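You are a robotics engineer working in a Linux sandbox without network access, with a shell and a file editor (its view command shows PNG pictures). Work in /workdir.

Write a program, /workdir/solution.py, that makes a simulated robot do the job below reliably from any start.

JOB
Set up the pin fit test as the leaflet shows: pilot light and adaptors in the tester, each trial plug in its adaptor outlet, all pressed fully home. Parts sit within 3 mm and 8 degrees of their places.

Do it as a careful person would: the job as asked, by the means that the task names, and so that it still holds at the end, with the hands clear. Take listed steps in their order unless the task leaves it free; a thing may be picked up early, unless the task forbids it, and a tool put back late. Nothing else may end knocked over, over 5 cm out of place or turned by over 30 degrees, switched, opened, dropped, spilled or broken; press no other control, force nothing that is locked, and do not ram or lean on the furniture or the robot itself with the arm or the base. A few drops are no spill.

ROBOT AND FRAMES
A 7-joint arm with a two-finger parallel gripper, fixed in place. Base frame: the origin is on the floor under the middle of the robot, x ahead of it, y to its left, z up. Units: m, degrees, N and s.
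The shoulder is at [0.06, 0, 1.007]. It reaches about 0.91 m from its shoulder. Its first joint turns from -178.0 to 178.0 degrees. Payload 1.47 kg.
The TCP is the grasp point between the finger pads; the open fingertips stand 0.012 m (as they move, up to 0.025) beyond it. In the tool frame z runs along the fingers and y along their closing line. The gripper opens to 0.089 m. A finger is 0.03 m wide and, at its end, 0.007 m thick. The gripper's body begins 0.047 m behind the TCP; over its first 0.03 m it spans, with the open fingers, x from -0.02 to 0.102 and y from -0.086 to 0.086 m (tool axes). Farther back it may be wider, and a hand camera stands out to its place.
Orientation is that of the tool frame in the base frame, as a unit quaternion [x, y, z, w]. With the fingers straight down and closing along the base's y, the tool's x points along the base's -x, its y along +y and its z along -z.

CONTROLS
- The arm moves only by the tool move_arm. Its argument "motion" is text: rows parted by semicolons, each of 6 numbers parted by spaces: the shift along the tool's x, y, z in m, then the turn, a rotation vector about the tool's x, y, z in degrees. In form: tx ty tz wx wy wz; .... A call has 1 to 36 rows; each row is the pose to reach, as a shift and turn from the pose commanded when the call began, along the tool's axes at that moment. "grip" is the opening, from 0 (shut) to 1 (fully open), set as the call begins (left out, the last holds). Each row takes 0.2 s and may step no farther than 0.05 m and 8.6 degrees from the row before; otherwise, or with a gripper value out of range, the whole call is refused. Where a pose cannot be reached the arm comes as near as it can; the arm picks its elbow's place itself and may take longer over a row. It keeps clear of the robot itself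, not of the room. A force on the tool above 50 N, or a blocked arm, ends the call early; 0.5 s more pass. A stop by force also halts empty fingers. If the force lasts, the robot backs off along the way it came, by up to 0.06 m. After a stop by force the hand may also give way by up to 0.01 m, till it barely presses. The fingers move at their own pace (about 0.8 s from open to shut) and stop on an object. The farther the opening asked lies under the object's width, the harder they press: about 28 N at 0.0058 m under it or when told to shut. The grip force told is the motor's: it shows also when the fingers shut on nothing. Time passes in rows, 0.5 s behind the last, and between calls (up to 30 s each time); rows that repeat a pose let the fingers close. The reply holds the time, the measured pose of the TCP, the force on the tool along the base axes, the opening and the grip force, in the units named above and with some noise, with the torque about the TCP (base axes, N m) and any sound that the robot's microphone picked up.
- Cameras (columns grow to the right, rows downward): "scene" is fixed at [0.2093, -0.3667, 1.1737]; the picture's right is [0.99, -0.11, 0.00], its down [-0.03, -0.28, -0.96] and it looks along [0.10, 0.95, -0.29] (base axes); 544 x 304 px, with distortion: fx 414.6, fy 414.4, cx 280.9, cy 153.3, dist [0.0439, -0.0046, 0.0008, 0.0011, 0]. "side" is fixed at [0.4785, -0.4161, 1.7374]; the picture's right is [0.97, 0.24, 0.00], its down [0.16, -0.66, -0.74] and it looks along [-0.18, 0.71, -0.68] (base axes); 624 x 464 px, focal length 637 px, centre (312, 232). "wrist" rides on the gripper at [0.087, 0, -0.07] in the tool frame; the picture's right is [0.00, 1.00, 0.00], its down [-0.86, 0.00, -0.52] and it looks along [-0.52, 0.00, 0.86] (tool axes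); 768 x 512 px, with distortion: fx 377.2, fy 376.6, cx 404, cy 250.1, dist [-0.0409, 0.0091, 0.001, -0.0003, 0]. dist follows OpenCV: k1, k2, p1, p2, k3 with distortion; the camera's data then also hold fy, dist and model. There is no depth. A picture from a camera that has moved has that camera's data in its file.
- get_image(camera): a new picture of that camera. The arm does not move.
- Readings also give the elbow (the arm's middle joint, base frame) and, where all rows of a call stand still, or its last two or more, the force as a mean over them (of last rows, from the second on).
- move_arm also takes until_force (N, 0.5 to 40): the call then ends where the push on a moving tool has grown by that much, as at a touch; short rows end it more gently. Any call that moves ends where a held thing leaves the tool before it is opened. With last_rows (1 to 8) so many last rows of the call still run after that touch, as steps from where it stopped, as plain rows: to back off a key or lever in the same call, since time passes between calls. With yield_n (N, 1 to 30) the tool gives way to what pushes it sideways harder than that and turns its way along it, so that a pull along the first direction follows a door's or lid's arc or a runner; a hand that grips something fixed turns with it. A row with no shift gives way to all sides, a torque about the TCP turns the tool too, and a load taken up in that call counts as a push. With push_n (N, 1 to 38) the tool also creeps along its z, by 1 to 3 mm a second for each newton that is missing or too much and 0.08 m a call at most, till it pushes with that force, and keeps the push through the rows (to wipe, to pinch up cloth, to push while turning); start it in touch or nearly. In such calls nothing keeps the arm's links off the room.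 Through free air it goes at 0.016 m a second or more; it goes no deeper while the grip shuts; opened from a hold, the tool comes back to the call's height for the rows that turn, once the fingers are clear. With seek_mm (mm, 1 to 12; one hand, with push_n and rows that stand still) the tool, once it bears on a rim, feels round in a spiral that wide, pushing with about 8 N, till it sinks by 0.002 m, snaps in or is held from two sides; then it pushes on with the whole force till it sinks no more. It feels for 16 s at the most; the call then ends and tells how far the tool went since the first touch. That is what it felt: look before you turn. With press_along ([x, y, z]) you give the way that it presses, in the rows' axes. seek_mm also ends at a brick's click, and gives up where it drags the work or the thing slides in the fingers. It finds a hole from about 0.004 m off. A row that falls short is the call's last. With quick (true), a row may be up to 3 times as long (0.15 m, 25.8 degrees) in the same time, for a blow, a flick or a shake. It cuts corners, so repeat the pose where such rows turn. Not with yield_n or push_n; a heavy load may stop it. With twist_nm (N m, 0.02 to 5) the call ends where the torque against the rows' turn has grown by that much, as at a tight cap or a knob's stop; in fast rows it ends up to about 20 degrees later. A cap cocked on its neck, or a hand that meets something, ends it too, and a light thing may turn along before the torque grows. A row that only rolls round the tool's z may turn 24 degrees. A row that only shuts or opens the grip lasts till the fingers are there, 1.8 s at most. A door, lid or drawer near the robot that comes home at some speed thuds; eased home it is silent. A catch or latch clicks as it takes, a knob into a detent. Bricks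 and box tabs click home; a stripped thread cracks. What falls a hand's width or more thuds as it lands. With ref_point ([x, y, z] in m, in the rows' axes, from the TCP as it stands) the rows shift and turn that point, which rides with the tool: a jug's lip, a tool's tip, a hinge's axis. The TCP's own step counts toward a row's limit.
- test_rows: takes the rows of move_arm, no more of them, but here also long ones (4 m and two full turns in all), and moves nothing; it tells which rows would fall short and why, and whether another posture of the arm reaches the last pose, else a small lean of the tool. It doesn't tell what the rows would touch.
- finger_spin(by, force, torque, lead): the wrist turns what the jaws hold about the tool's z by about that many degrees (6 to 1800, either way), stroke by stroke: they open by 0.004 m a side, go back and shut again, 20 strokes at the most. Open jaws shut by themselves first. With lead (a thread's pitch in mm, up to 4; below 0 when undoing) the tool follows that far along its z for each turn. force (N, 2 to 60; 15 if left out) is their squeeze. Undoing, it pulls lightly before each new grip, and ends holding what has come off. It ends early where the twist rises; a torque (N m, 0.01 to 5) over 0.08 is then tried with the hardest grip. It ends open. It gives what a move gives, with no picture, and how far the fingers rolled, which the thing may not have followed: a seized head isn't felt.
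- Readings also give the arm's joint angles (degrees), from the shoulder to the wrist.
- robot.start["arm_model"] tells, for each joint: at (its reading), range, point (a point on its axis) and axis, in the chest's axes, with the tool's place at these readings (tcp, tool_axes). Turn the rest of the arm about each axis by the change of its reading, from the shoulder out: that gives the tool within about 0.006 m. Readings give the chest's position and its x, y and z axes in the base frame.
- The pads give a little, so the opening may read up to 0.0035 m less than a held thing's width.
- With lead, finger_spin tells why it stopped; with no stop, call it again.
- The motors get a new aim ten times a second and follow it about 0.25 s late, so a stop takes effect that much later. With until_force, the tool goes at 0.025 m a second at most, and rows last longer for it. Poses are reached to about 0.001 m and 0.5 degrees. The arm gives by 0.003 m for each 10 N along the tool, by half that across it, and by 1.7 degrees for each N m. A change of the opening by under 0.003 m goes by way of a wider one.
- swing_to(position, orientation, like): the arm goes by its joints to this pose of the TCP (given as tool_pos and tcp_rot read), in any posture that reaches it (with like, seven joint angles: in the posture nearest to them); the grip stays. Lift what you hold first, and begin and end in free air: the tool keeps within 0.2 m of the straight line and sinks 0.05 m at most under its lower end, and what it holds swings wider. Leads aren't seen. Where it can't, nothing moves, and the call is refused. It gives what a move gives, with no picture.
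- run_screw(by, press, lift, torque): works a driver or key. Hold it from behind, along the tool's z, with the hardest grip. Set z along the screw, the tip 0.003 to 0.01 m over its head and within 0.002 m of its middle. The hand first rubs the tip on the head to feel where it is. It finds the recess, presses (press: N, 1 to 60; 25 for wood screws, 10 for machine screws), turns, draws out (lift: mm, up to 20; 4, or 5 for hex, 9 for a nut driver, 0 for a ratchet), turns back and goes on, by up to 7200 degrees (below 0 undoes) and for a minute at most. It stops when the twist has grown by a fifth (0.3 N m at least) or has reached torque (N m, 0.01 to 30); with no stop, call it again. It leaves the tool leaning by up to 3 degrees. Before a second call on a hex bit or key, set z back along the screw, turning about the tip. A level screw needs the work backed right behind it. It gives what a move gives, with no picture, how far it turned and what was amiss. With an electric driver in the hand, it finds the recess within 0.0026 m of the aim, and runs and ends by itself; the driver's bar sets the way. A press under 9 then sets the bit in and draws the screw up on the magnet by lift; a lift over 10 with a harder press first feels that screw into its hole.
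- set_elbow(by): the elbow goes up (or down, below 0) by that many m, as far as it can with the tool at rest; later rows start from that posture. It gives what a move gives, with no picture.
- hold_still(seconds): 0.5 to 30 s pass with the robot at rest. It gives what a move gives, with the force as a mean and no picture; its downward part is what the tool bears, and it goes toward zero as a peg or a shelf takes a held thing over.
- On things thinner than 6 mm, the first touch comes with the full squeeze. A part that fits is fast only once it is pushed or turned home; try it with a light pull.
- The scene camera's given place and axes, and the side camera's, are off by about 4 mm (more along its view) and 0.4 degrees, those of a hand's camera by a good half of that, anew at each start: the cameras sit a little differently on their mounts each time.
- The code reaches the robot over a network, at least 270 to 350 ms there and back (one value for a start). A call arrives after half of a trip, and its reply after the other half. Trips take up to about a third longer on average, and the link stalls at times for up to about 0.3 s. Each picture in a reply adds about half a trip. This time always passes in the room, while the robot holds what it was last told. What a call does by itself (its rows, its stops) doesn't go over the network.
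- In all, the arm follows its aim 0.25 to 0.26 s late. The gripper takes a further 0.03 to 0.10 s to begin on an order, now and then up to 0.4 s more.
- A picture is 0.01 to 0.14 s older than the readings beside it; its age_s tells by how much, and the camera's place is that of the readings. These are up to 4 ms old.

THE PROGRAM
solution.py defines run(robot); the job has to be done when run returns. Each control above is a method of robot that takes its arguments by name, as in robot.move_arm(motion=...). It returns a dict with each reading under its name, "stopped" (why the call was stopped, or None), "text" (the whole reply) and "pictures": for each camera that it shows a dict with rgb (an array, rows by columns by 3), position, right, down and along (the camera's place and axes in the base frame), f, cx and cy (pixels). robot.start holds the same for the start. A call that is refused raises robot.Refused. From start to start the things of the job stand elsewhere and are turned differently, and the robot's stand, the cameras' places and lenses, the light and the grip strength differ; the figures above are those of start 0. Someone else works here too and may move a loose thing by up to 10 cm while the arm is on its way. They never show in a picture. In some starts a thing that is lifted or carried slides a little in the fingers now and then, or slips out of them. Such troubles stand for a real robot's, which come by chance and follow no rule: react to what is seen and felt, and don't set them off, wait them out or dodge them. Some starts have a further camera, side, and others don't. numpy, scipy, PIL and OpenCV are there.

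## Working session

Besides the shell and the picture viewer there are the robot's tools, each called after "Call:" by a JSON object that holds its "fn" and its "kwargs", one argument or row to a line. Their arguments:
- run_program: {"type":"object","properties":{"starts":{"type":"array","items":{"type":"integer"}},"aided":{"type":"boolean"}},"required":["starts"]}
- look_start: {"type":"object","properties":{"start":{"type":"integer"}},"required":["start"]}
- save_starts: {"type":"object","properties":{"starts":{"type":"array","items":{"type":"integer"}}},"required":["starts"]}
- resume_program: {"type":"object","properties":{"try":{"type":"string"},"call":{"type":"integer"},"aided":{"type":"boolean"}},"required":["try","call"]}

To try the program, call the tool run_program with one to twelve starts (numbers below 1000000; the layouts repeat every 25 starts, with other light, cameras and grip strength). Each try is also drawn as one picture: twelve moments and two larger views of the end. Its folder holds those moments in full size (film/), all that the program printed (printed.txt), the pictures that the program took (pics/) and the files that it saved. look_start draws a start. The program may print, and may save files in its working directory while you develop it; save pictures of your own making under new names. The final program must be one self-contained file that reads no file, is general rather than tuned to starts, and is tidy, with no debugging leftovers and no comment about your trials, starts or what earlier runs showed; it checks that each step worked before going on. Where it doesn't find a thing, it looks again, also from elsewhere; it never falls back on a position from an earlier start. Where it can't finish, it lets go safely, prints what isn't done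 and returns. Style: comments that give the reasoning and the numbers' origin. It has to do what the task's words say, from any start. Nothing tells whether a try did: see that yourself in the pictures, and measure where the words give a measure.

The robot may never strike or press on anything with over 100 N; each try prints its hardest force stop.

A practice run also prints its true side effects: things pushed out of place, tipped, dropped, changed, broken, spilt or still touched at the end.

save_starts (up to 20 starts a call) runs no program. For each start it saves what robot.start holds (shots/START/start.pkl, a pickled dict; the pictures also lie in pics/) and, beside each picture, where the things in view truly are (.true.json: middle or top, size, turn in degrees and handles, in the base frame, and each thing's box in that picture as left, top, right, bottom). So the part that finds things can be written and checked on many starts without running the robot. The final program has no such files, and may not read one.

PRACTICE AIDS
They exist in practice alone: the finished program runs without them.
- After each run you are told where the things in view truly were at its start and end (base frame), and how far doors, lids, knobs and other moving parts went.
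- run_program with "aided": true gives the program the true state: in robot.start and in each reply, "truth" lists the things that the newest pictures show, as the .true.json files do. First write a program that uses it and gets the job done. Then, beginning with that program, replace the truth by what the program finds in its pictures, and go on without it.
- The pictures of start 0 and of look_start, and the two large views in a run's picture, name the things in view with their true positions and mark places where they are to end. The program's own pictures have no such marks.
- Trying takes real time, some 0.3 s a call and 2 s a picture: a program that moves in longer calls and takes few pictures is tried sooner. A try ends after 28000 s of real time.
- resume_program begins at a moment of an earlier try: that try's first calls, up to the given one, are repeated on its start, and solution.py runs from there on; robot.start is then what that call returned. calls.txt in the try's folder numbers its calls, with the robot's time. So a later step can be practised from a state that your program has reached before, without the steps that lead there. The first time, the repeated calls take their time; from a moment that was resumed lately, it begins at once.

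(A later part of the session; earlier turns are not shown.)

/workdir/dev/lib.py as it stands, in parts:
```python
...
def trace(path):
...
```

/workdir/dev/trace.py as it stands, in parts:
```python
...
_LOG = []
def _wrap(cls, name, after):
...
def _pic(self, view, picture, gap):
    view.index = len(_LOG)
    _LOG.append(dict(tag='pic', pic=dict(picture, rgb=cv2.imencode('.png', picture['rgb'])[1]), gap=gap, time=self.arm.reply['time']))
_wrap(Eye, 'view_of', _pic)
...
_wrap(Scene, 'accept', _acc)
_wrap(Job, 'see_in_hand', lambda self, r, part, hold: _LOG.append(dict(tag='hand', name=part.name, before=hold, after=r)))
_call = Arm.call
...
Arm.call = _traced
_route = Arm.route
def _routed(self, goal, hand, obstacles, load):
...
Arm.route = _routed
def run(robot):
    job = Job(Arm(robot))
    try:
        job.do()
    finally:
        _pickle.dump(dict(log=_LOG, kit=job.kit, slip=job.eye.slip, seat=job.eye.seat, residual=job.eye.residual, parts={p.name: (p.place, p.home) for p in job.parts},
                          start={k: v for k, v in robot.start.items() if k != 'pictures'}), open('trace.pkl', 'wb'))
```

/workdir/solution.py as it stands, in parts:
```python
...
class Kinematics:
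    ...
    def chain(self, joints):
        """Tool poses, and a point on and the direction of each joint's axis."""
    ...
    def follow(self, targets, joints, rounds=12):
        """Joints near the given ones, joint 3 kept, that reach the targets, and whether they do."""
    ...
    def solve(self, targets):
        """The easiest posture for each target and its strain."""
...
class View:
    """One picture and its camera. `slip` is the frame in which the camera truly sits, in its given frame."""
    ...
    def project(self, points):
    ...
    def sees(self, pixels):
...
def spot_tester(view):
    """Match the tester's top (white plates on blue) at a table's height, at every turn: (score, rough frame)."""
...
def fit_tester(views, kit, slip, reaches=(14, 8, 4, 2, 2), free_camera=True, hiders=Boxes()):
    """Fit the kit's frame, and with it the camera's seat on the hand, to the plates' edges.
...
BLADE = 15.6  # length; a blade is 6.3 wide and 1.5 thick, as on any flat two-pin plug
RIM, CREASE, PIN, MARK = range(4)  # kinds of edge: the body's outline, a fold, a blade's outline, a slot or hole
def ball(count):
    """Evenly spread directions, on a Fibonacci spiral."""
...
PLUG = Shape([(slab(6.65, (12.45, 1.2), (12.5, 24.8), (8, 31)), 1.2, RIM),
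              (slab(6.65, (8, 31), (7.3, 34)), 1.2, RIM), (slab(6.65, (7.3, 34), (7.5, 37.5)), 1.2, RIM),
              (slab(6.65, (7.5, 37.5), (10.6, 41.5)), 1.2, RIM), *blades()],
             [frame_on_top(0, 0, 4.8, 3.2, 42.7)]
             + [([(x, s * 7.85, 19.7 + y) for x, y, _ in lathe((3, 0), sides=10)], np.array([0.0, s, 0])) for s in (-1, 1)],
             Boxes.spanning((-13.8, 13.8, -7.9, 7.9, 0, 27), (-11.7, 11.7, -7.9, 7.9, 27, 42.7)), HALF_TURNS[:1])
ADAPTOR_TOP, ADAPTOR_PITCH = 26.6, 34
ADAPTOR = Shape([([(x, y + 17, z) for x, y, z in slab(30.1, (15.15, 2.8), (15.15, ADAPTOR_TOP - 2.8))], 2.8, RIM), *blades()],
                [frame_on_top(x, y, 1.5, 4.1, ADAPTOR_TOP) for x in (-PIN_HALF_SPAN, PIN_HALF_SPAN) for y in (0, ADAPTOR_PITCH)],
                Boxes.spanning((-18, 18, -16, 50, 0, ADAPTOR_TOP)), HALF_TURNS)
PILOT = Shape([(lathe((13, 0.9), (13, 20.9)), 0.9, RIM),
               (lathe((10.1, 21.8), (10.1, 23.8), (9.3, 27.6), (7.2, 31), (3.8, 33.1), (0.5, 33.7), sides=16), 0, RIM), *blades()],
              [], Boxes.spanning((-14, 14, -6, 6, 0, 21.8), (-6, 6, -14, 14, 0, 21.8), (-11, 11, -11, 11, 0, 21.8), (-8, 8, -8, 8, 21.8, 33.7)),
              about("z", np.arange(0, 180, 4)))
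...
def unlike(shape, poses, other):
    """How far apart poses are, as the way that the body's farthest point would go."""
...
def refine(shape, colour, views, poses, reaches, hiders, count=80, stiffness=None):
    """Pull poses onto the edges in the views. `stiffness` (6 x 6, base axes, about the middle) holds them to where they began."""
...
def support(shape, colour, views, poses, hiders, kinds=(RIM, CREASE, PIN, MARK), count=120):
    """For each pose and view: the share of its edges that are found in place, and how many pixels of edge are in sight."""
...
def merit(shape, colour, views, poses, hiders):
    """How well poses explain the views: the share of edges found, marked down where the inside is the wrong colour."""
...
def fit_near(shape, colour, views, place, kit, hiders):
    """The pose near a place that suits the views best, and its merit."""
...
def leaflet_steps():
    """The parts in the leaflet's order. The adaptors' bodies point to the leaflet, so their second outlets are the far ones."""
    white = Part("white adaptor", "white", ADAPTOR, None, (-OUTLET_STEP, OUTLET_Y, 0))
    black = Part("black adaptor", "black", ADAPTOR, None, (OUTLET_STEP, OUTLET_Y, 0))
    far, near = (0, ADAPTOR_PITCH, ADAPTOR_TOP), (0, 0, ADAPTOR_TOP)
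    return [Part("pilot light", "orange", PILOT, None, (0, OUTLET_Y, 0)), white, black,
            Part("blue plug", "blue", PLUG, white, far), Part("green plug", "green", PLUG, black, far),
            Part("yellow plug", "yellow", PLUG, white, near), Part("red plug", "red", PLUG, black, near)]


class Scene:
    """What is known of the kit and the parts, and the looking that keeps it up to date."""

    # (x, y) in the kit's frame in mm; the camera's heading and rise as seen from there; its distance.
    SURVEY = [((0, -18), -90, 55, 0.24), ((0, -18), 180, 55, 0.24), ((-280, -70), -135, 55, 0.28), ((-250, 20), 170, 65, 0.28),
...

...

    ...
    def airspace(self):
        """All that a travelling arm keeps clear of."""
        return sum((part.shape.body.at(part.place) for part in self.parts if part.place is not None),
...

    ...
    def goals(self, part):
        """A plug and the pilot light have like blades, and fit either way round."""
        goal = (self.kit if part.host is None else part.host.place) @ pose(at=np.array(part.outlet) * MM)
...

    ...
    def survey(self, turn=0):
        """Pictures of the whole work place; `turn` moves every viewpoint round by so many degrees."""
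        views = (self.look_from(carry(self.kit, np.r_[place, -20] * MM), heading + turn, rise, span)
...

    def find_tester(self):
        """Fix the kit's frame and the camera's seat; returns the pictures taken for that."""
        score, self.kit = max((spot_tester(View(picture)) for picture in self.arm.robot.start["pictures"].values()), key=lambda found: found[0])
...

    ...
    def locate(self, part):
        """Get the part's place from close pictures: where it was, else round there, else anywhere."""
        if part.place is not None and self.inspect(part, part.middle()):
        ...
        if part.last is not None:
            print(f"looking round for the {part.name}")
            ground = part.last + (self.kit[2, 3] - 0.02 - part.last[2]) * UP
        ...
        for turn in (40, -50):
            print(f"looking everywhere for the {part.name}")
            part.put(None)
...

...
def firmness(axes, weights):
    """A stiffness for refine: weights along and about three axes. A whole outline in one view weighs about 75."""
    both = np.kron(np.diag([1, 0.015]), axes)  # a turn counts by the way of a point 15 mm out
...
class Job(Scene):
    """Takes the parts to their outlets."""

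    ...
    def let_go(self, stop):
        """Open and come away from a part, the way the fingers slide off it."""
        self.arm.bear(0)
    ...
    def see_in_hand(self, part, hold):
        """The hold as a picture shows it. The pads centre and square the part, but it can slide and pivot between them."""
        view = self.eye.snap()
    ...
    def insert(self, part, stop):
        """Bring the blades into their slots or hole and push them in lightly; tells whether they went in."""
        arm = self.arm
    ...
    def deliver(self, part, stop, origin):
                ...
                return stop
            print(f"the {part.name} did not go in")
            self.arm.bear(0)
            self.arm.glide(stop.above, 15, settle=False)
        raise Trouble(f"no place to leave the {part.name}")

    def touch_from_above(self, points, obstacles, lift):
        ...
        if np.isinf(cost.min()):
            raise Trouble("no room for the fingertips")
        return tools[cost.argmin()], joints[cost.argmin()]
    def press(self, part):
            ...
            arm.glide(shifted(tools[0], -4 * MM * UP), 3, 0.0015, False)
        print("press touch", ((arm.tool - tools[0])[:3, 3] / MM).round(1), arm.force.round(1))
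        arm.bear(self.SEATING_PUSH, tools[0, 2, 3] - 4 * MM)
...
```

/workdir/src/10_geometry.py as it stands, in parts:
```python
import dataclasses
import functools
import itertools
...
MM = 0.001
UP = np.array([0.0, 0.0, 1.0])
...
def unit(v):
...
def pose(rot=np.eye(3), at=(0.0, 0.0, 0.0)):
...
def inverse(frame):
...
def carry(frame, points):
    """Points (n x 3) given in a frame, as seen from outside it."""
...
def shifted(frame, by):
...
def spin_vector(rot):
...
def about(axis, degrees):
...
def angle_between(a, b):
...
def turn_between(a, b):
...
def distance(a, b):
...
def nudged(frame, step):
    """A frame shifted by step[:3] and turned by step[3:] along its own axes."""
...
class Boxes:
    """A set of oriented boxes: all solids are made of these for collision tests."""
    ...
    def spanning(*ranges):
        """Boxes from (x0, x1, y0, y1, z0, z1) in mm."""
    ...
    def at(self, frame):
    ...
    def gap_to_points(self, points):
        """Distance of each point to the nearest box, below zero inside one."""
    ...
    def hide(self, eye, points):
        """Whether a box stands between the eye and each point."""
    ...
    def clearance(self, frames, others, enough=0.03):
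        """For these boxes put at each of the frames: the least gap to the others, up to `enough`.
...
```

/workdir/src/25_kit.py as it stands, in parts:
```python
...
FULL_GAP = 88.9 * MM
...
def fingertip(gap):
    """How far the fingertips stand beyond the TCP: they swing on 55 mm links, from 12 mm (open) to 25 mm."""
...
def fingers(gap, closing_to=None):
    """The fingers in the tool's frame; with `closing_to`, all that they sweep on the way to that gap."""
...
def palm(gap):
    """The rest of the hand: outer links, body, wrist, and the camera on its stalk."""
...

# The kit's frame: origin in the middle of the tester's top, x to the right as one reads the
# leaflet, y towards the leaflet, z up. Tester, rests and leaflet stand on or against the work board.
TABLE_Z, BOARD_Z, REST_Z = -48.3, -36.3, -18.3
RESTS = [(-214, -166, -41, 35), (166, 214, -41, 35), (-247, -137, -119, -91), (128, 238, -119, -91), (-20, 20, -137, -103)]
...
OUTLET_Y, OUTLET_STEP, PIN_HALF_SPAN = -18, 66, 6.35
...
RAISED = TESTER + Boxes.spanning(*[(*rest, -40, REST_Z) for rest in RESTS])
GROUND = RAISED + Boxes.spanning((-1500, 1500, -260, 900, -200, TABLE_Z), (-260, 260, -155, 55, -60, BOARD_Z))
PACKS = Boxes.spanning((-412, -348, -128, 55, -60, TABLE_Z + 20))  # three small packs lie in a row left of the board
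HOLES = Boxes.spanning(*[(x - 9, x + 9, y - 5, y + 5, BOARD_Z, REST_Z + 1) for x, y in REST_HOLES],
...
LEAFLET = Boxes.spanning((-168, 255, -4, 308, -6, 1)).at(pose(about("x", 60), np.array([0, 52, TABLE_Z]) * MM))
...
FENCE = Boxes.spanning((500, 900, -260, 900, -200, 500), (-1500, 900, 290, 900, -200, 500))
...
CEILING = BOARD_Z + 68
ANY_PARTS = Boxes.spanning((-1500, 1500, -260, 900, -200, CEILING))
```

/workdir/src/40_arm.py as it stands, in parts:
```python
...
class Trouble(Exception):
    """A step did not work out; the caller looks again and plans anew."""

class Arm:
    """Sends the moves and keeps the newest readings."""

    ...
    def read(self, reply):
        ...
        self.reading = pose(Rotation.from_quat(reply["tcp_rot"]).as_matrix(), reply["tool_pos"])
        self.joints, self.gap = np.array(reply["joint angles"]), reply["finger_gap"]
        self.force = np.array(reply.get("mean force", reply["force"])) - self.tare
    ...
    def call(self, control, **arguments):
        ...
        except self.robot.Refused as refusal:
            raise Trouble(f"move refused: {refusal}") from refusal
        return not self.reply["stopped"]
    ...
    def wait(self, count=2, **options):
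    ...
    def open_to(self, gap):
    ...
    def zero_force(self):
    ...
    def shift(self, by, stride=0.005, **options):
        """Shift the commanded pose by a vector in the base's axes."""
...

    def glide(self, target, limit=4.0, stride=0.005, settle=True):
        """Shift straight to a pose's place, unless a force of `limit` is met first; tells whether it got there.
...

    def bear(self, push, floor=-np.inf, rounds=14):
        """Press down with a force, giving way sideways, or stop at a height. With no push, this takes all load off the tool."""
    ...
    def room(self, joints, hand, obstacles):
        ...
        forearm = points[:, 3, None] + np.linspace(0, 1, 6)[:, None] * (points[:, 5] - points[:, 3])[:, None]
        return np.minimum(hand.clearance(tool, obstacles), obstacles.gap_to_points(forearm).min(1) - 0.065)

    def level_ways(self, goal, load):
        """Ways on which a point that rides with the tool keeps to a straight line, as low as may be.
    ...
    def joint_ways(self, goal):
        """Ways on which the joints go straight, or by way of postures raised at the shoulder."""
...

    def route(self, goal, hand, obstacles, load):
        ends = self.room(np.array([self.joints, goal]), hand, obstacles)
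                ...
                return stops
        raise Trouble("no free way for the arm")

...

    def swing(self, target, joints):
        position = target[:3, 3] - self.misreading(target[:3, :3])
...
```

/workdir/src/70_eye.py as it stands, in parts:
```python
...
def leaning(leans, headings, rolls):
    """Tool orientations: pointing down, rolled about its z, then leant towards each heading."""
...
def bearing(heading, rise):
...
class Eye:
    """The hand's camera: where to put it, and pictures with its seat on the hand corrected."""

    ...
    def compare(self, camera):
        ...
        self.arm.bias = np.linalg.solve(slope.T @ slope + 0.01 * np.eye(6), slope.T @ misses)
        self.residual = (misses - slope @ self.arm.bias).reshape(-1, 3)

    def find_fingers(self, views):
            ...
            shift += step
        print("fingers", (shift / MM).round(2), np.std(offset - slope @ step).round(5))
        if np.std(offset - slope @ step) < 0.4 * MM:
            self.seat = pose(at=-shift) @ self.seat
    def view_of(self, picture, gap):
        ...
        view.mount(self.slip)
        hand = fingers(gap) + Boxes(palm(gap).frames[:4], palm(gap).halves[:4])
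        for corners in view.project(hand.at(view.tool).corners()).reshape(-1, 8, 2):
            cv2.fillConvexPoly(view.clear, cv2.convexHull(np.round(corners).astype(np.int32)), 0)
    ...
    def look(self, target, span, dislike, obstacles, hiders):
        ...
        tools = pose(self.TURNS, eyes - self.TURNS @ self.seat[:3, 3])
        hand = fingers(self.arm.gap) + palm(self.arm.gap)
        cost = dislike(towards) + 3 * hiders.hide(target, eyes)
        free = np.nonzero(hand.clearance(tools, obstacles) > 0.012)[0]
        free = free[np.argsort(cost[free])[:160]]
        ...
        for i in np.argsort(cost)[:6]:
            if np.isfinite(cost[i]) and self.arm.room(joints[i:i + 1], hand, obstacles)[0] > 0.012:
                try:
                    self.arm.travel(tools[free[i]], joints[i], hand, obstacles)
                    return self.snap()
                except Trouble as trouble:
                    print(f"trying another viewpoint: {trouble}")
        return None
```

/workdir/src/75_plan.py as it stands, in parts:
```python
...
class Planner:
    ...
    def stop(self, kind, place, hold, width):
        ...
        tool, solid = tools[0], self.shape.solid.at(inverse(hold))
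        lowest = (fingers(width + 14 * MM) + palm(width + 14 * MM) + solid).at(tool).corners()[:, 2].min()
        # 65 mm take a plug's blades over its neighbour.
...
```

```bash
cd /workdir; python - <<'EOF'
p='/workdir/src/40_arm.py'; s=open(p).read()
s=s.replace('''class Arm:
''','''class NoWay(Trouble):
    """A move can't be made; nothing has moved."""


class Arm:
''',1)
s=s.replace('raise Trouble(f"move refused: {refusal}")','raise NoWay(f"move refused: {refusal}")').replace('raise Trouble("no free way for the arm")','raise NoWay("no free way for the arm")')
a=s.index("    def glide(self"); b=s.index("    def bear(self")
s=s[:a]+'''    def creep(self, target, stride, limit=3.0):
        """Go straight to a pose in short steps, unless a force of `limit` is met first; tells whether it got there.

        The steps are made by the joints, which land within 0.4 mm where rows end up to 2 mm off.
        The arm is so soft that a step into something adds only 2 N a millimetre."""
        start = self.tool[:3, 3]
        for place in np.linspace(start, target[:3, 3], int(np.linalg.norm(target[:3, 3] - start) // stride) + 2)[1:]:
            step = pose(target[:3, :3], place)
            try:
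                self.swing(step, self.kin.follow(step[None], self.joints[None])[0][0])
            except NoWay:
                self.shift(place - self.tool[:3, 3])
            if np.linalg.norm(self.force) > limit and self.wait(3) and np.linalg.norm(self.force) > limit:
                return False
        return True

'''+s[b:]
a=s.index("    def route(self"); b=s.index("    def swing(self")
s=s[:a]+'''    def routes(self, goal, hand, obstacles, load):
        """Lists of postures that lead to the goal through free air, the most direct first."""
        ends = self.room(np.array([self.joints, goal]), hand, obstacles)
        for stops in itertools.chain(() if load is None else self.level_ways(goal, load), self.joint_ways(goal)):
            fine = np.concatenate([np.linspace(a, b, int(np.abs(b - a).max() // 1.5) + 4) for a, b in zip([self.joints] + stops, stops)])
            # Near either end the way may be as tight as that end is; elsewhere 15 mm are kept.
            tool = self.kin.chain(fine)[0]
            need = np.minimum(0.015, np.minimum(ends[0] + 0.2 * distance(tool, tool[0]),
                                                ends[1] + 0.2 * distance(tool, tool[-1])) - 4 * MM)
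            inside = (fine > self.kin.range[:, 0]).all() and (fine < self.kin.range[:, 1]).all()
            if inside and (self.room(fine, hand, obstacles) > need).all():
                yield stops

    def travel(self, target, goal, hand, obstacles, load=None):
        """Go through free air to a pose, in the given posture. Where a swing is refused, the next route is tried."""
        for refused in range(3):
            stops = next(itertools.islice(self.routes(goal, hand, obstacles, load), refused, None), None)
            if stops is None:
                break
            try:
                for stop in stops:
                    # Short legs keep each swing well inside the bounds under which it is refused.
                    tool = self.kin.chain(np.linspace(self.joints, stop, 9))[0][:, :3, 3]
                    bow = np.linalg.norm(tool - np.linspace(tool[0], tool[-1], 9), axis=1).max()
                    for joints in np.linspace(self.joints, stop, int(np.sqrt(bow / 0.045)) + 2)[1:]:
                        self.swing(target if np.allclose(joints, goal) else self.kin.chain(joints[None])[0][0], joints)
                return
            except NoWay:
                print("   refused")  # DEBUG
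                continue
        raise NoWay("no free way for the arm")

'''+s[b:]
open(p,'w').write(s)
p='/workdir/src/70_eye.py'; s=open(p).read()
s=s.replace("        self.residual = (misses - slope @ self.arm.bias).reshape(-1, 3)\n","")
s=s.replace("""np.std(offset - slope @ step).round(5))\n""","""np.std(offset - slope @ step).round(5))  # DEBUG\n""")
s=s.replace("""                except Trouble as trouble:
                    print(f"trying another viewpoint: {trouble}")
""","""                except NoWay:
                    continue
""")
open(p,'w').write(s)
p='/workdir/dev/trace.py'; s=open(p).read()
s=s.replace(" residual=job.eye.residual,","")
a=s.index("_route = Arm.route"); b=s.index("def run(robot):")
s=s[:a]+'''_travel = Arm.travel
def _travelled(self, target, goal, hand, obstacles, load=None):
    try:
        return _travel(self, target, goal, hand, obstacles, load)
    except NoWay:
        print('   no way', load is not None)
        _LOG.append(dict(tag='noway', q=self.joints, goal=goal, hand=(hand.frames, hand.halves), obstacles=(obstacles.frames, obstacles.halves), load=load)); raise
Arm.travel = _travelled
'''+s[b:]
s=s.replace("lambda self, r, part, hold: _LOG.append(dict(tag='hand', name=part.name, before=hold, after=r))","lambda self, r, part, hold: _LOG.append(dict(tag='hand', name=part.name, before=hold, after=r))")
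s=s.replace("cv2.imencode('.png', picture['rgb'])[1]","cv2.imencode('.jpg', picture['rgb'], [cv2.IMWRITE_JPEG_QUALITY, 97, cv2.IMWRITE_JPEG_SAMPLING_FACTOR, cv2.IMWRITE_JPEG_SAMPLING_FACTOR_444])[1]")
s=s.replace('''def run(robot):
    job = Job(Arm(robot))
    try:
        job.do()
    finally:
''','''def run(robot):
    import contextlib, io, traceback, time
    job, out, t0 = Job(Arm(robot)), io.StringIO(), time.time()
    try:
        with contextlib.redirect_stdout(out):
            job.do()
    except Exception:
        out.write(traceback.format_exc()); raise
    finally:
        open('notes.txt', 'w').write(out.getvalue())
        print('home', sum(p.home for p in job.parts), 'real %.0f' % (time.time() - t0))
''')
open(p,'w').write(s)
EOF
cat > src/80_scene.py <<'EOF'
# ---------------------------------------------------------------- knowing where things are

@dataclasses.dataclass(eq=False)
class Part:
    name: str
    colour: str
    shape: Shape
    host: "Part"              # the adaptor that it plugs into; None for the tester
    outlet: tuple             # mm, in the host's frame
    place: np.ndarray = None  # None while it is not known
    last: np.ndarray = None   # where its middle was last known to be
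    merit: float = 0.0        # of the fit that gave the place
    home: bool = False
    alarms: int = 0           # how often it seemed to have been moved
    shunned: tuple = ()       # families of holds that failed on it

    def middle(self):
        return carry(self.place, self.shape.middle)

    def put(self, place):
        self.place = place
        self.last = self.last if place is None else self.middle()


def leaflet_steps():
    """The parts in the leaflet's order. The adaptors' bodies point to the leaflet, so their second outlets are the far ones."""
    white = Part("white adaptor", "white", ADAPTOR, None, (-OUTLET_STEP, OUTLET_Y, 0))
    black = Part("black adaptor", "black", ADAPTOR, None, (OUTLET_STEP, OUTLET_Y, 0))
    far, near = (0, ADAPTOR_PITCH, ADAPTOR_TOP), (0, 0, ADAPTOR_TOP)
    return [Part("pilot light", "orange", PILOT, None, (0, OUTLET_Y, 0)), white, black,
            Part("blue plug", "blue", PLUG, white, far), Part("green plug", "green", PLUG, black, far),
            Part("yellow plug", "yellow", PLUG, white, near), Part("red plug", "red", PLUG, black, near)]


def firmness(axes, weights):
    """A stiffness for refine: weights along and about three axes. A whole outline in one view weighs about 75."""
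    both = np.kron(np.diag([1, 0.015]), axes)  # a turn counts by the way of a point 15 mm out
    return both @ np.diag(weights) @ both.T


def bodies(parts):
    return sum((part.shape.body.at(part.place) for part in parts if part.place is not None), Boxes())


class Scene:
    """What is known of the kit and the parts, and the looking that keeps it up to date."""

    # (x, y) in the kit's frame in mm; the camera's heading and rise as seen from there; its distance.
    SURVEY = [((0, -18), -90, 55, 0.24), ((0, -18), 180, 55, 0.24), ((-280, -70), -135, 55, 0.28), ((-250, 20), 170, 65, 0.28),
              ((-280, -70), 90, 75, 0.28), ((-230, -50), -40, 55, 0.28), ((0, -120), 90, 70, 0.26), ((0, -18), 0, 55, 0.24),
              ((210, -80), -150, 55, 0.28), ((250, -70), 100, 70, 0.28), ((250, -70), -45, 55, 0.28)]

    def __init__(self, arm):
        self.arm, self.eye, self.kit, self.parts = arm, Eye(arm), None, leaflet_steps()
        self.recent = []  # the last close pictures

    def others(self, part):
        return [other for other in self.parts if other is not part]

    def fixed(self, but=None):
        return (GROUND + LEAFLET + PACKS + FENCE).at(self.kit) + bodies(part for part in self.others(but) if part.home)

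    def loose(self, but=None):
        return sum((part.shape.solid.at(part.place) for part in self.others(but) if not part.home and part.place is not None), Boxes())

    def airspace(self):
        """All that a travelling arm keeps clear of."""
        return (LEAFLET + FENCE + ANY_PARTS).at(self.kit) + bodies(self.parts)

    def hiders(self, but):
        return (RAISED + LEAFLET).at(self.kit) + bodies(self.others(but))

    def goals(self, part):
        """A plug and the pilot light have like blades, and fit either way round."""
        goal = (self.kit if part.host is None else part.host.place) @ pose(at=np.array(part.outlet) * MM)
        return [goal] if part.shape is ADAPTOR else [goal, goal @ pose(about("z", 180))]

    def look_from(self, target, heading, rise, span):
        wish = self.kit[:3, :3] @ bearing(heading, rise)
        return self.eye.look(target, span, lambda sides: angle_between(sides, wish) / 12, self.airspace(), LEAFLET.at(self.kit))

    def survey(self, turn=0):
        """Pictures of the whole work place; `turn` moves every viewpoint round by so many degrees."""
        views = [self.look_from(carry(self.kit, np.r_[place, -20] * MM), heading + turn, rise, span)
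                 for place, heading, rise, span in self.SURVEY]
        return [view for view in views if view is not None]

    def sightings(self):
        """Rough frames of the tester: from the first pictures, then from higher up, with the arm turned to either side."""
        yield from sorted((spot_tester(View(picture)) for picture in self.arm.robot.start["pictures"].values()), key=lambda found: -found[0])
        first = np.array(self.arm.robot.start["joint angles"])
        for turn in (0, -35, 35, 70, -70):
            for joints in (np.r_[self.arm.joints[0], -25, 0, 95, 0, 70, 0], np.r_[first[0] + turn, -25, 0, 95, 0, 70, 0]):
                self.arm.swing(self.arm.kin.chain(joints[None])[0][0], joints)
            yield spot_tester(self.eye.snap())

    def find_tester(self):
        """Fix the kit's frame and the camera's seat; returns the pictures taken for that."""
        self.arm.open_to(FULL_GAP)
        # The tester's pattern scores about 0.8, and other things under 0.5; its plates have some 150 edge points a picture.
        for score, self.kit in self.sightings():
            view = self.look_from(self.kit[:3, 3], -90, 60, 0.3) if score > 0.5 else None
            score, kit = spot_tester(view) if view is not None else (0, None)
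            if score > 0.5:
                self.kit, _, count = fit_tester([view], kit, self.eye.slip, free_camera=False)
                print("tester", round(score, 2), count)  # DEBUG
                if count > 60:
                    views = [view] + self.survey()
                    self.kit, self.eye.slip, count = fit_tester(views, self.kit, self.eye.slip)
                    print("tester", count, len(views))  # DEBUG
                    self.eye.find_fingers(views)
                    return views
        raise Trouble("the tester was not found")

    def accept(self, part, score, place):
        # White is also the colour of plates, leaflet and glare, so chance fits reach higher there.
        if score < (0.42 if part.colour == "white" else 0.32):
            return False
        part.put(place)
        part.merit = score
        return True

    def close_views(self, part, centre, count, views=()):
        """More close pictures of a place, from well different sides; low ones show the blades under the pilot light."""
        views = list(views)

        def dislike(sides):
            cost = np.abs(np.degrees(np.arcsin(sides[:, 2])) - (28 if part.shape is PILOT else 45)) / 12
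            return cost + sum(np.maximum(0, 75 - angle_between(sides, view.eye - centre)) / 15 for view in views)

        for _ in range(count):
            view = self.eye.look(centre, 0.175, dislike, self.airspace(), self.hiders(part))
            if view is not None:
                views.append(view)
        return views

    def inspect(self, part, centre):
        """Look closely for the part at a place; tells whether it is there. A doubtful fit gets a third picture."""
        self.recent = self.close_views(part, centre, 2)
        score, place = fit_near(part.shape, part.colour, self.recent, centre, self.kit, self.hiders(part))
        if score > 0.2 and (score < 0.45 or part.shape is PILOT):
            centre = carry(place, part.shape.middle)
            self.recent = self.close_views(part, centre, 1, self.recent)
            score, place = fit_near(part.shape, part.colour, self.recent, centre, self.kit, self.hiders(part))
        return self.accept(part, score, place)

    def candidates(self, part, views):
        """Fits of the part where the views show its colour, the best first: (merit, pose, middle)."""
        fits = []
        for _, centre in spot(part.shape, part.colour, views, self.kit, bodies(self.others(part)), 7 if part.colour == "black" else 3):
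            score, place = fit_near(part.shape, part.colour, views, centre, self.kit, self.hiders(part))
            fits.append((score, place, centre if score < 0.2 else carry(place, part.shape.middle)))
            if score > 0.47:
                break
        return sorted(fits, key=lambda fit: -fit[0])

    def locate(self, part):
        """Get the part's place from close pictures: where it was, else round there, else anywhere."""
        if part.place is not None and self.inspect(part, part.middle()):
            return True
        part.put(None)
        if part.last is not None:
            print(f"looking round for the {part.name}")
            ground = np.r_[part.last[:2], self.kit[2, 3] - 0.02]
            views = [self.look_from(ground, heading, 62, 0.27) for heading in (-150, -30, 90)]
            fits = self.candidates(part, [view for view in views if view is not None])
            if fits and self.inspect(part, fits[0][2]):
                return True
        for turn in (40, -50):
            print(f"looking everywhere for the {part.name}")
            if any(self.inspect(part, centre) for _, _, centre in self.candidates(part, self.survey(turn))[:3]):
                return True
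        return False

    def presence(self, part, views):
        """The best merit of the part within a millimetre or two of its place, of the views that show that place from near."""
        hiders, scores = self.hiders(part), []
        for view in views:
            ring = part.middle() + 0.012 * ball(14)
            if np.linalg.norm(view.eye - part.middle()) < 0.3 and np.mean(view.sees(view.project(ring)) & ~hiders.hide(view.eye, ring)) > 0.7:
                near = refine(part.shape, part.colour, [view], part.place[None], (2, 1.5), hiders, stiffness=firmness(np.eye(3), [10] * 6))
                scores.append(merit(part.shape, part.colour, [view], near, hiders)[0])
        return max(scores, default=None)

    def missing(self, views):
        """The loose parts that the views show to have left their places; one that keeps seeming so is just hard to see."""
        scores = {part: self.presence(part, views) for part in self.parts if not part.home and part.place is not None and part.alarms < 3}
        print("   presence", [(part.colour, round(float(score), 2), round(float(part.merit), 2)) for part, score in scores.items() if score is not None])  # DEBUG
        gone = [part for part, score in scores.items() if score is not None and score < 0.45 * part.merit]
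        for part in gone:
            print(f"the {part.name} may have been moved")
            part.alarms += 1
        return gone

    def see_in_hand(self, part, hold):
        """The hold as a picture shows it. The pads centre and square the part, but it can slide and pivot between them."""
        view = self.eye.snap()
        view.clear[:] = 1
        shape, hiders = part.shape, fingers(self.arm.gap + 3 * MM).at(view.tool)
        pad = pose(at=(0, 0, fingertip(self.arm.gap) - 0.008))
        # Along the line of sight one picture tells little, so the guesses spread only across it.
        sight = unit(pad[:3, 3] - self.eye.seat[:3, 3])
        slides = np.array([(*np.cross(sight, [0, way * MM, 0]), 0, np.radians(turn), 0)
                           for way in (0, -3, 3, -6, 6, -10, 10, -15, 15) for turn in (0, -7, 7, -14, 14, -22, 22, -32, 32)])
        guesses = view.tool @ nudged(pad, slides) @ inverse(pad) @ inverse(hold)
        poses = refine(shape, part.colour, [view], guesses, (3, 2.5, 2, 1.5, 1), hiders, 100, firmness(view.tool[:3, :3], [3, 40, 3, 300, 3, 300]))
        score = merit(shape, part.colour, [view], poses, hiders)
        best = np.argmax(score - 0.012 * unlike(shape, poses, guesses[0]) / MM)
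        place = poses[best]
        if shape is PILOT:
            # Only the blades tell how the round body is turned; their edges count in pixels, against a mild doubt of large turns.
            turns = np.arange(-24, 25.0)
            twins = place @ pose(about("z", turns))
            share, seen = support(shape, part.colour, [view], twins, hiders, (PIN,), 80)
            place = twins[np.argmax((share * seen)[:, 0] - 0.02 * turns ** 2)]
        print("   in hand", score[best].round(2), score[0].round(2), ((inverse(view.tool) @ (place - guesses[0]))[:3, 3] / MM).round(1), np.degrees(spin_vector(view.tool[:3, :3].T @ place[:3, :3] @ guesses[0, :3, :3].T @ view.tool[:3, :3])).round(1))  # DEBUG
        return inverse(place) @ view.tool

    def see_seated(self, part):
        """Take up how a seated adaptor is turned: its blades have a degree or two of play, and the far outlet is 34 mm out."""
        views = self.close_views(part, part.middle(), 2)
        if views:
            flat = firmness(self.kit[:3, :3], [40, 40, 3000, 3000, 3000, 10])
            seen = refine(part.shape, part.colour, views, part.place[None], (2, 1.5, 1), self.hiders(part), stiffness=flat)[0]
            print("   seated", ((inverse(part.place) @ seen)[:3, 3] / MM).round(1), np.degrees(spin_vector((inverse(part.place) @ seen)[:3, :3])).round(1))  # DEBUG
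            part.put(seen)


EOF
cat > src/90_job.py <<'EOF'
# ---------------------------------------------------------------- the job

class Job(Scene):
    """Takes the parts to their outlets."""

    # The blades slide at 2 to 5 N; the last 4 mm take a firm thumb's push, and snap.
    SLIDING_PUSH, SEATING_PUSHES = 12, (30, 38)

    def __init__(self, arm):
        super().__init__(arm)
        self.held, self.hold = None, None  # the part between the pads, and the tool in its frame

    def planner(self, part, bold=False, loose=None):
        return Planner(self.arm, part.shape, self.kit, self.fixed(), self.loose(part) if loose is None else loose, bold)

    def plan(self, part, goals, loose=None):
        return (self.planner(part, False, loose).plan(part.place, goals, part.shunned)
                or self.planner(part, True, loose).plan(part.place, goals, part.shunned))

    # ------------------------------------------------------------ taking and leaving

    def pick(self, part, stop):
        arm = self.arm
        arm.open_to(stop.opening)
        arm.travel(stop.above, stop.joints, hand(stop.opening), self.airspace())
        gone = self.missing([self.eye.snap()])
        if gone:
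            for other in set(gone) - {part}:
                self.locate(other)
            raise Trouble("planning anew")
        arm.zero_force()
        there = arm.creep(stop.out, 7 * MM) and arm.creep(stop.tool, 4 * MM)
        print("   pick at", ((arm.tool - stop.tool)[:3, 3] / MM).round(1), arm.force.round(1))  # DEBUG
        if there or distance(arm.tool, stop.tool) < 2 * MM:
            arm.open_to(0)
            arm.wait(2)
            print("   gap", round(arm.gap / MM, 1), "of", round(stop.width / MM, 1), arm.force.round(1))  # DEBUG
            if -4 * MM < arm.gap - stop.width < 2 * MM:  # the pads give by up to 3.5 mm
                self.held, self.hold = part, stop.hold
                part.put(None)
                if arm.creep(shifted(stop.tool, 0.018 * UP), 7 * MM, 12) and arm.creep(stop.above, 0.03, 12):
                    return True
                self.held = None
                part.put(stop.place)
        self.let_go(stop)
        return False

    def let_go(self, stop):
        """Open and come away from a part, the way the fingers slide off it."""
        arm = self.arm
        arm.bear(0)
        arm.open_to(stop.opening)
        self.held = None
        moved = (arm.tool - stop.tool)[:3, 3] * [1, 1, 0]
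        if arm.tool[2, 3] < stop.out[2, 3]:
            arm.creep(shifted(stop.out, moved), 7 * MM, 12)
        arm.creep(shifted(stop.above, moved), 0.03, 12)

    def check_hold(self):
        """The narrowest hold is 15.7 mm, across a plug."""
        if self.arm.gap < 0.01:
            raise Trouble(f"the {self.held.name} slipped")

    def carry_to(self, stop):
        shape = self.held.shape
        self.check_hold()
        self.arm.travel(stop.above, stop.joints, hand(stop.width) + shape.solid.at(inverse(stop.hold)), self.airspace(),
                        carry(inverse(stop.hold), shape.middle))
        self.check_hold()

    def insert(self, stop):
        """Bring the blades into their slots or hole and push them in lightly; tells whether they went in."""
        arm = self.arm
        rim = shifted(stop.place @ stop.hold, BLADE * MM * UP)
        entered = rim[2, 3] - 5 * MM  # well past the slots' chamfers
        arm.zero_force()
        if not arm.creep(shifted(rim, 2 * MM * UP), 7 * MM) and arm.tool[2, 3] > rim[2, 3] + 6 * MM:
            return False
        arm.creep(pose(rim[:3, :3], np.r_[rim[:2, 3], entered]), 2 * MM)
        print("   touch", ((arm.tool - rim)[:3, 3] / MM).round(1), arm.force.round(1))  # DEBUG
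        arm.bear(8, entered)
        if arm.tool[2, 3] > entered + MM:
            print("   borne", ((arm.tool - rim)[:3, 3] / MM).round(1), arm.force.round(1))  # DEBUG
            arm.bear(2)
            arm.wait(3, push_n=10, seek_mm=3, press_along=(-UP @ arm.tool[:3, :3]).round(4).tolist())
            print("   sought", ((arm.tool - rim)[:3, 3] / MM).round(1), arm.force.round(1))  # DEBUG
            if arm.tool[2, 3] > entered + MM:
                return False
        arm.bear(self.SLIDING_PUSH if stop.kind == "outlet" else 4, stop.tool[2, 3] - MM * (stop.kind == "hole"))
        print("   in", ((arm.tool - rim)[:3, 3] / MM).round(1), arm.force.round(1), arm.heard)  # DEBUG
        return arm.tool[2, 3] < entered - 2.5 * MM

    def lay(self, stop):
        """Lower a part till it touches; tells whether that was at about the right height."""
        self.arm.zero_force()
        if self.arm.creep(shifted(stop.tool, 2 * MM * UP), 7 * MM):
            self.arm.creep(shifted(stop.tool, -5 * MM * UP), 1.5 * MM, 1.5)
        print("   laid", ((self.arm.tool - stop.tool)[:3, 3] / MM).round(1), self.arm.force.round(1))  # DEBUG
        return self.arm.tool[2, 3] < stop.tool[2, 3] + 6 * MM

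    def leave_at(self, kind, place, width):
        """Carry the held part over a place, see how it sits in the fingers by now, and leave it there; tells whether that worked."""
        part, planners = self.held, [self.planner(self.held, bold) for bold in (False, True)]
        for looks in range(4):
            stop = planners[0].stop(kind, place, self.hold, width) or planners[1].stop(kind, place, self.hold, width)
            if stop is None:
                return False
            # After a long carry it may have slid once more.
            near = distance(stop.above, self.arm.tool) < 0.02 and turn_between(stop.above, self.arm.tool) < 20
            self.carry_to(stop)
            if looks and near or looks == 3:
                break
            self.hold = self.see_in_hand(part, self.hold)
        done = self.lay(stop) if kind == "ground" else self.insert(stop)
        self.check_hold()
        if done:
            part.put(shifted(place, (self.arm.tool - place @ self.hold)[2, 3] * UP * (kind == "outlet")))
            self.let_go(stop)
        else:
            print(f"the {part.name} did not go in")
            self.arm.bear(0)
            self.arm.creep(shifted(self.arm.tool, 0.012 * UP), 7 * MM, 15)
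            self.arm.creep(stop.above, 0.03, 15)
        return done

    def transfer(self, part, plan):
        """Take a part as planned and leave it at the plan's place, or failing that where it can be taken anew.

        Tells whether it is now in its outlet."""
        family, take, leave = plan
        print("  plan", part.colour, leave.kind, round(take.width / MM), angle_between(take.tool[:3, 2], -UP).round(), angle_between(leave.tool[:3, 2], -UP).round(), (carry(inverse(self.kit), part.middle()) / MM).round())  # DEBUG
        if not self.pick(part, take):
            part.shunned += (family,)
            raise Trouble(f"the fingers did not get hold of the {part.name}")
        places = [(leave.kind, leave.place)] * (3 if leave.kind == "outlet" else 2)
        for kind, place in itertools.chain(places, self.planner(part).waysides(take.place), [("ground", take.place)]):
            try:
                if self.leave_at(kind, place, take.width):
                    part.shunned += (family,) * (place is not leave.place)
                    return kind == "outlet"
            except NoWay as trouble:
                print(trouble)
        raise Trouble(f"no place to leave the {part.name}")

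    def recover(self):
        """After any trouble: set down what is still held, and lift the hand over all loose parts."""
        arm = self.arm
        arm.bear(0)
        if self.held is not None:
            self.held.last, self.held = arm.tool[:3, 3], None
            arm.wait(3)
            if arm.gap > 2.5 * MM:
                self.set_down()
        lowest = hand(arm.gap).at(arm.tool).corners()[:, 2].min()
        lift = self.kit[2, 3] + CEILING * MM + 0.01 - lowest
        if lift > 0:
            arm.creep(shifted(arm.tool, lift * UP), 0.01, 12)

    def set_down(self):
        """Lower whatever hangs in the fingers onto the free strip of board in front of the tester, and open."""
        arm = self.arm
        spots = carry(self.kit, np.array([(x, -85, BOARD_Z) for x in (-75, 75, -45, 45, -105, 105)]) * MM)
        spot = spots[np.argmax(np.minimum(self.loose().gap_to_points(spots), 0.05))]
        over = pose(arm.tool[:3, :3], np.r_[spot[:2], max(arm.tool[2, 3], spot[2] + 0.14)])
        joints, strain = arm.kin.solve(over)
        if np.isfinite(strain[0]):
            with contextlib.suppress(NoWay):
                arm.travel(over, joints[0], hand(arm.gap) + Boxes.spanning((-30, 30, -30, 30, 0, 70)), self.airspace(), np.zeros(3))
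        arm.zero_force()
        arm.creep(pose(arm.tool[:3, :3], np.r_[arm.tool[:2, 3], spot[2] + 0.01]), 4 * MM, 2)
        arm.bear(0)
        arm.open_to(arm.gap + 0.012)

    # ------------------------------------------------------------ with the shut fingertips

    def reach_over(self, points, obstacles):
        """Shut the fingers and bring them over the first point, turned so that they have most room at all of them.

        Returns the tool's pose at the first point, and over it."""
        turns = self.kit[:3, :3] @ leaning((10, 20), range(0, 360, 45), range(0, 360, 15))
        tools = pose(turns[:, None], points - fingertip(0) * turns[:, None, :, 2])
        room = hand(0).clearance(shifted(tools, 1.5 * MM * UP), obstacles, 0.012).reshape(len(turns), -1).min(1)
        above = shifted(tools[:, 0], max(0.025, self.kit[2, 3] + CEILING * MM + 0.012 - points[0, 2]) * UP)
        joints, strain = self.arm.kin.solve(above)
        cost = (strain + angle_between(turns[:, :, 2], -UP) / 8 + np.where(room > MM, 1 - room / 0.012, np.inf)
                + np.abs(joints - self.arm.joints).max(1) / 300)
        best = cost.argmin()
        if np.isinf(cost[best]):
            raise Trouble("no room for the fingertips")
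        self.arm.open_to(0)
        self.arm.travel(above[best], joints[best], hand(0), self.airspace())
        self.arm.zero_force()
        return tools[best, 0], above[best]

    def press(self, part):
        """Press a part home over its blades; tells whether its top came down to the height that it has when home."""
        arm, goal = self.arm, min(self.goals(part), key=lambda goal: turn_between(goal, part.place))
        home, above = self.reach_over(carry(goal, [[0, 0, part.shape.top]]), self.fixed(part) + self.loose(part))
        floor = shifted(home, -4 * MM * UP)
        arm.creep(floor, 3 * MM)
        print("   press touch", ((arm.tool - home)[:3, 3] / MM).round(1), arm.force.round(1))  # DEBUG
        # A top that is more than 11 mm too high belongs to a part whose blades are not in their slots.
        for push in self.SEATING_PUSHES if distance(arm.tool, home) < 11 * MM else ():
            arm.bear(push, floor[2, 3])
            print("   pressed", ((arm.tool - home)[:3, 3] / MM).round(1), arm.force.round(1), arm.heard)  # DEBUG
            if "snap" in arm.heard and arm.tool[2, 3] < home[2, 3] + MM:
                break
        arm.bear(4, floor[2, 3])
        seated = abs(arm.tool[2, 3] - home[2, 3]) < 1.8 * MM
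        print("   eased", ((arm.tool - home)[:3, 3] / MM).round(1), arm.force.round(1))  # DEBUG
        arm.bear(0)
        arm.creep(above, 0.015, 12)
        if seated:
            part.put(goal)
        return seated

    def drag(self, part):
        """Draw a part that lies in a corner into the open, with the fingertips on its top."""
        skin = carry(inverse(self.kit) @ part.place, part.shape.skin)
        on_table = skin[:, 2].min() < (BOARD_Z - 4) * MM
        walls = ((RAISED + LEAFLET + PACKS + (BOARD if on_table else Boxes())).at(self.kit) + self.loose(part)
                 + bodies(other for other in self.parts if other.home))
        ways = np.arange(0, 56, 5)[:, None] * MM * (bearing(np.arange(0, 360, 10), np.array(0)) @ self.kit[:3, :3].T)[:, None]
        room = part.shape.solid.clearance(shifted(part.place, ways), walls, 0.025).reshape(ways.shape[:2])
        # It may slide along what it touches, but not into it, and stays 25 mm inside the edge of what it lies on.
        ground = (TABLE if on_table else BOARD).at(self.kit)
        inside = np.abs(carry(inverse(ground.frames[0]), part.middle() + ways.reshape(-1, 3))[:, :2]) - ground.halves[0, :2]
        inside = inside.max(1).reshape(room.shape)
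        free = np.logical_and.accumulate((room > min(room[0, 0], 0) - 0.7 * MM) & (inside < max(inside[0, 0], -0.025) + MM), 1)
        gain = np.where(free, room - 0.08 * np.linalg.norm(ways, axis=2), -np.inf)
        gain[:, :3] = -np.inf
        if np.isinf(gain.max()):
            raise Trouble(f"no hold and no way out for the {part.name}")
        way = ways.reshape(-1, 3)[gain.argmax()]
        print(f"drawing the {part.name} into the open")
        top = np.r_[part.middle()[:2], self.kit[2, 3] + skin[:, 2].max()]
        tool, above = self.reach_over(np.linspace(top, top + way, 6), self.fixed() + self.loose(part))
        if not self.arm.creep(shifted(tool, -6 * MM * UP), 3 * MM, 2):
            self.arm.bear(5)
            self.arm.shift(way, 2 * MM, push_n=5)
            self.arm.bear(0)
            part.put(shifted(part.place, way))
        self.arm.creep(shifted(above, (self.arm.tool - tool)[:3, 3] * [1, 1, 0]), 0.015, 12)

    # ------------------------------------------------------------ the steps

    def in_outlet(self, part):
        offset = inverse(self.goals(part)[0]) @ part.place
        turn = min(turn_between(goal, part.place) for goal in self.goals(part))
        return np.linalg.norm(offset[:2, 3]) < 3 * MM and offset[2, 3] < 0.01 and (turn < 12 or part.shape is PILOT and offset[2, 2] > 0.98)

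    def make_room(self, part):
        """Move aside the loose part that is in the way of the hand or of the part; if none is, the part itself."""
        plan = self.plan(part, self.goals(part), Boxes())
        if plan is None:
            return self.drag(part)
        _, take, leave = plan
        needed = hand(take.opening).at(take.tool) + hand(leave.opening).at(leave.tool) + part.shape.solid.at(leave.place)
        rivals = [other for other in self.others(part) if not other.home and other.place is not None]
        blocker = min(rivals, key=lambda other: other.shape.solid.clearance(other.place, needed)[0])
        print(f"moving the {blocker.name} out of the way")
        if self.locate(blocker):
            plan = self.plan(blocker, [])
            return self.transfer(blocker, plan) if plan else self.drag(blocker)

    def bring(self, part):
        """One move of the part towards its outlet; tells whether it is in it now."""
        for other in set(self.missing(self.recent)) - {part}:
            self.locate(other)
        covered = part.shape.solid.clearance(self.goals(part)[0], self.loose(part))[0] < 2 * MM
        plan = None if covered else self.plan(part, self.goals(part))
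        if plan is None:
            self.make_room(part)
            return False
        return self.transfer(part, plan)

    def plug_in(self, part):
        """Twelve rounds allow for two changes of hold and a good many mishaps."""
        for _ in range(12):
            try:
                self.recover()
                if not self.locate(part):
                    return
                self.arm.heard = ""
                if (self.in_outlet(part) or self.bring(part)) and self.press(part):
                    part.home = True
                    if part.shape is ADAPTOR:
                        self.see_seated(part)
                    return
            except Trouble as trouble:
                print(trouble)
                if part.home:
                    return

    def doubtful(self):
        """The pilot light and plugs that two last pictures don't show at their places; the plugs vouch for the adaptors."""
        views = [self.look_from(carry(self.kit, [0, 0, 0.03]), heading, 40, 0.24) for heading in (-130, -50)]
        scores = {part: self.presence(part, [view for view in views if view is not None])
                  for part in self.parts if part.home and part.shape is not ADAPTOR}
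        print("   final", [score and round(float(score), 2) for score in scores.values()])  # DEBUG
        return [part for part, score in scores.items() if score is not None and score < 0.2]

    def do(self):
        views = self.find_tester()
        # The plugs and the pilot light are the easiest to tell, and their places then don't lure the adaptors' fits.
        for part in sorted(self.parts, key=lambda part: part.shape is ADAPTOR):
            for score, place, centre in self.candidates(part, views)[:1]:
                if not self.accept(part, score, place):
                    self.inspect(part, centre)
        for _ in range(2):
            for part in self.parts:
                if not part.home and (part.host is None or part.host.home):
                    print("==", part.name, self.arm.reply["time"])  # DEBUG
                    self.plug_in(part)
            self.recover()
            for part in self.doubtful():
                part.home = False
            if all(part.home for part in self.parts):
                return


def run(robot):
    job = Job(Arm(robot))
    try:
        job.do()
    except Trouble as trouble:
        print(trouble)
        if job.kit is not None:
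            with contextlib.suppress(Trouble):
                job.recover()
    left = [part.name for part in job.parts if not part.home]
    print(f"not done: {', '.join(left)} not pressed home" if left else "all seven parts are pressed home")
EOF
python - <<'EOF'
p='/workdir/src/10_geometry.py'; s=open(p).read()
s=s.replace("import dataclasses\n","import contextlib\nimport dataclasses\n"); open(p,'w').write(s)
p='/workdir/src/25_kit.py'; s=open(p).read()
s=s.replace('''

# The kit's frame:''','''

def hand(gap):
    return fingers(gap) + palm(gap)


# The kit's frame:''')
s=s.replace("GROUND = RAISED + Boxes.spanning((-1500, 1500, -260, 900, -200, TABLE_Z), (-260, 260, -155, 55, -60, BOARD_Z))\n",
"BOARD, TABLE = Boxes.spanning((-260, 260, -155, 55, -60, BOARD_Z)), Boxes.spanning((-600, 295, -192, 400, -90, TABLE_Z))\nGROUND = RAISED + BOARD + Boxes.spanning((-1500, 1500, -260, 900, -200, TABLE_Z))\n")
open(p,'w').write(s)
p='/workdir/src/70_eye.py'; s=open(p).read()
s=s.replace('''        hand = fingers(gap) + Boxes(palm(gap).frames[:4], palm(gap).halves[:4])
        for corners in view.project(hand.at(view.tool).corners())''','''        in_sight = fingers(gap) + Boxes(palm(gap).frames[:4], palm(gap).halves[:4])
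        for corners in view.project(in_sight.at(view.tool).corners())''')
s=s.replace("        hand = fingers(self.arm.gap) + palm(self.arm.gap)\n","        boxes = hand(self.arm.gap)\n").replace("hand.clearance(tools","boxes.clearance(tools").replace("joints[i:i + 1], hand,","joints[i:i + 1], boxes,").replace("joints[i], hand,","joints[i], boxes,")
open(p,'w').write(s)
p='/workdir/src/75_plan.py'; s=open(p).read()
s=s.replace("(fingers(width + 14 * MM) + palm(width + 14 * MM) + solid)","(hand(width + 14 * MM) + solid)"); open(p,'w').write(s)
p='/workdir/src/40_arm.py'; s=open(p).read()
import re
s=re.sub(r'\bhand, obstacles','boxes, obstacles',s).replace("hand.clearance(tool","boxes.clearance(tool"); open(p,'w').write(s)
p='/workdir/dev/trace.py'; s=open(p).read()
s=s.replace("_wrap(Job, 'see_in_hand'","_wrap(Scene, 'see_in_hand'"); open(p,'w').write(s)
EOF
cat > build.sh <<'EOF'
#!/bin/sh
# dev build: with tracing; "final": without the DEBUG lines
cd /workdir
if [ "$1" = final ]; then cat src/*.py | grep -v '# DEBUG$' > solution.py; else cat src/*.py dev/trace.py > solution.py; fi
python -c "exec(open('solution.py').read())"
EOF
chmod +x build.sh; ./build.sh; python -m pyflakes solution.py 2>&1 | head; python -c "
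exec(open('solution.py').read())
print(bearing(np.arange(0,360,90),np.array(0)))"
```

```text
python3.13: No module named pyflakes
[[ 1.00000000e+00  0.00000000e+00  0.00000000e+00]
 [ 2.22044605e-16  1.00000000e+00  0.00000000e+00]
 [-1.00000000e+00  1.22464680e-16  0.00000000e+00]
 [-2.22044605e-16 -1.00000000e+00  0.00000000e+00]]
```

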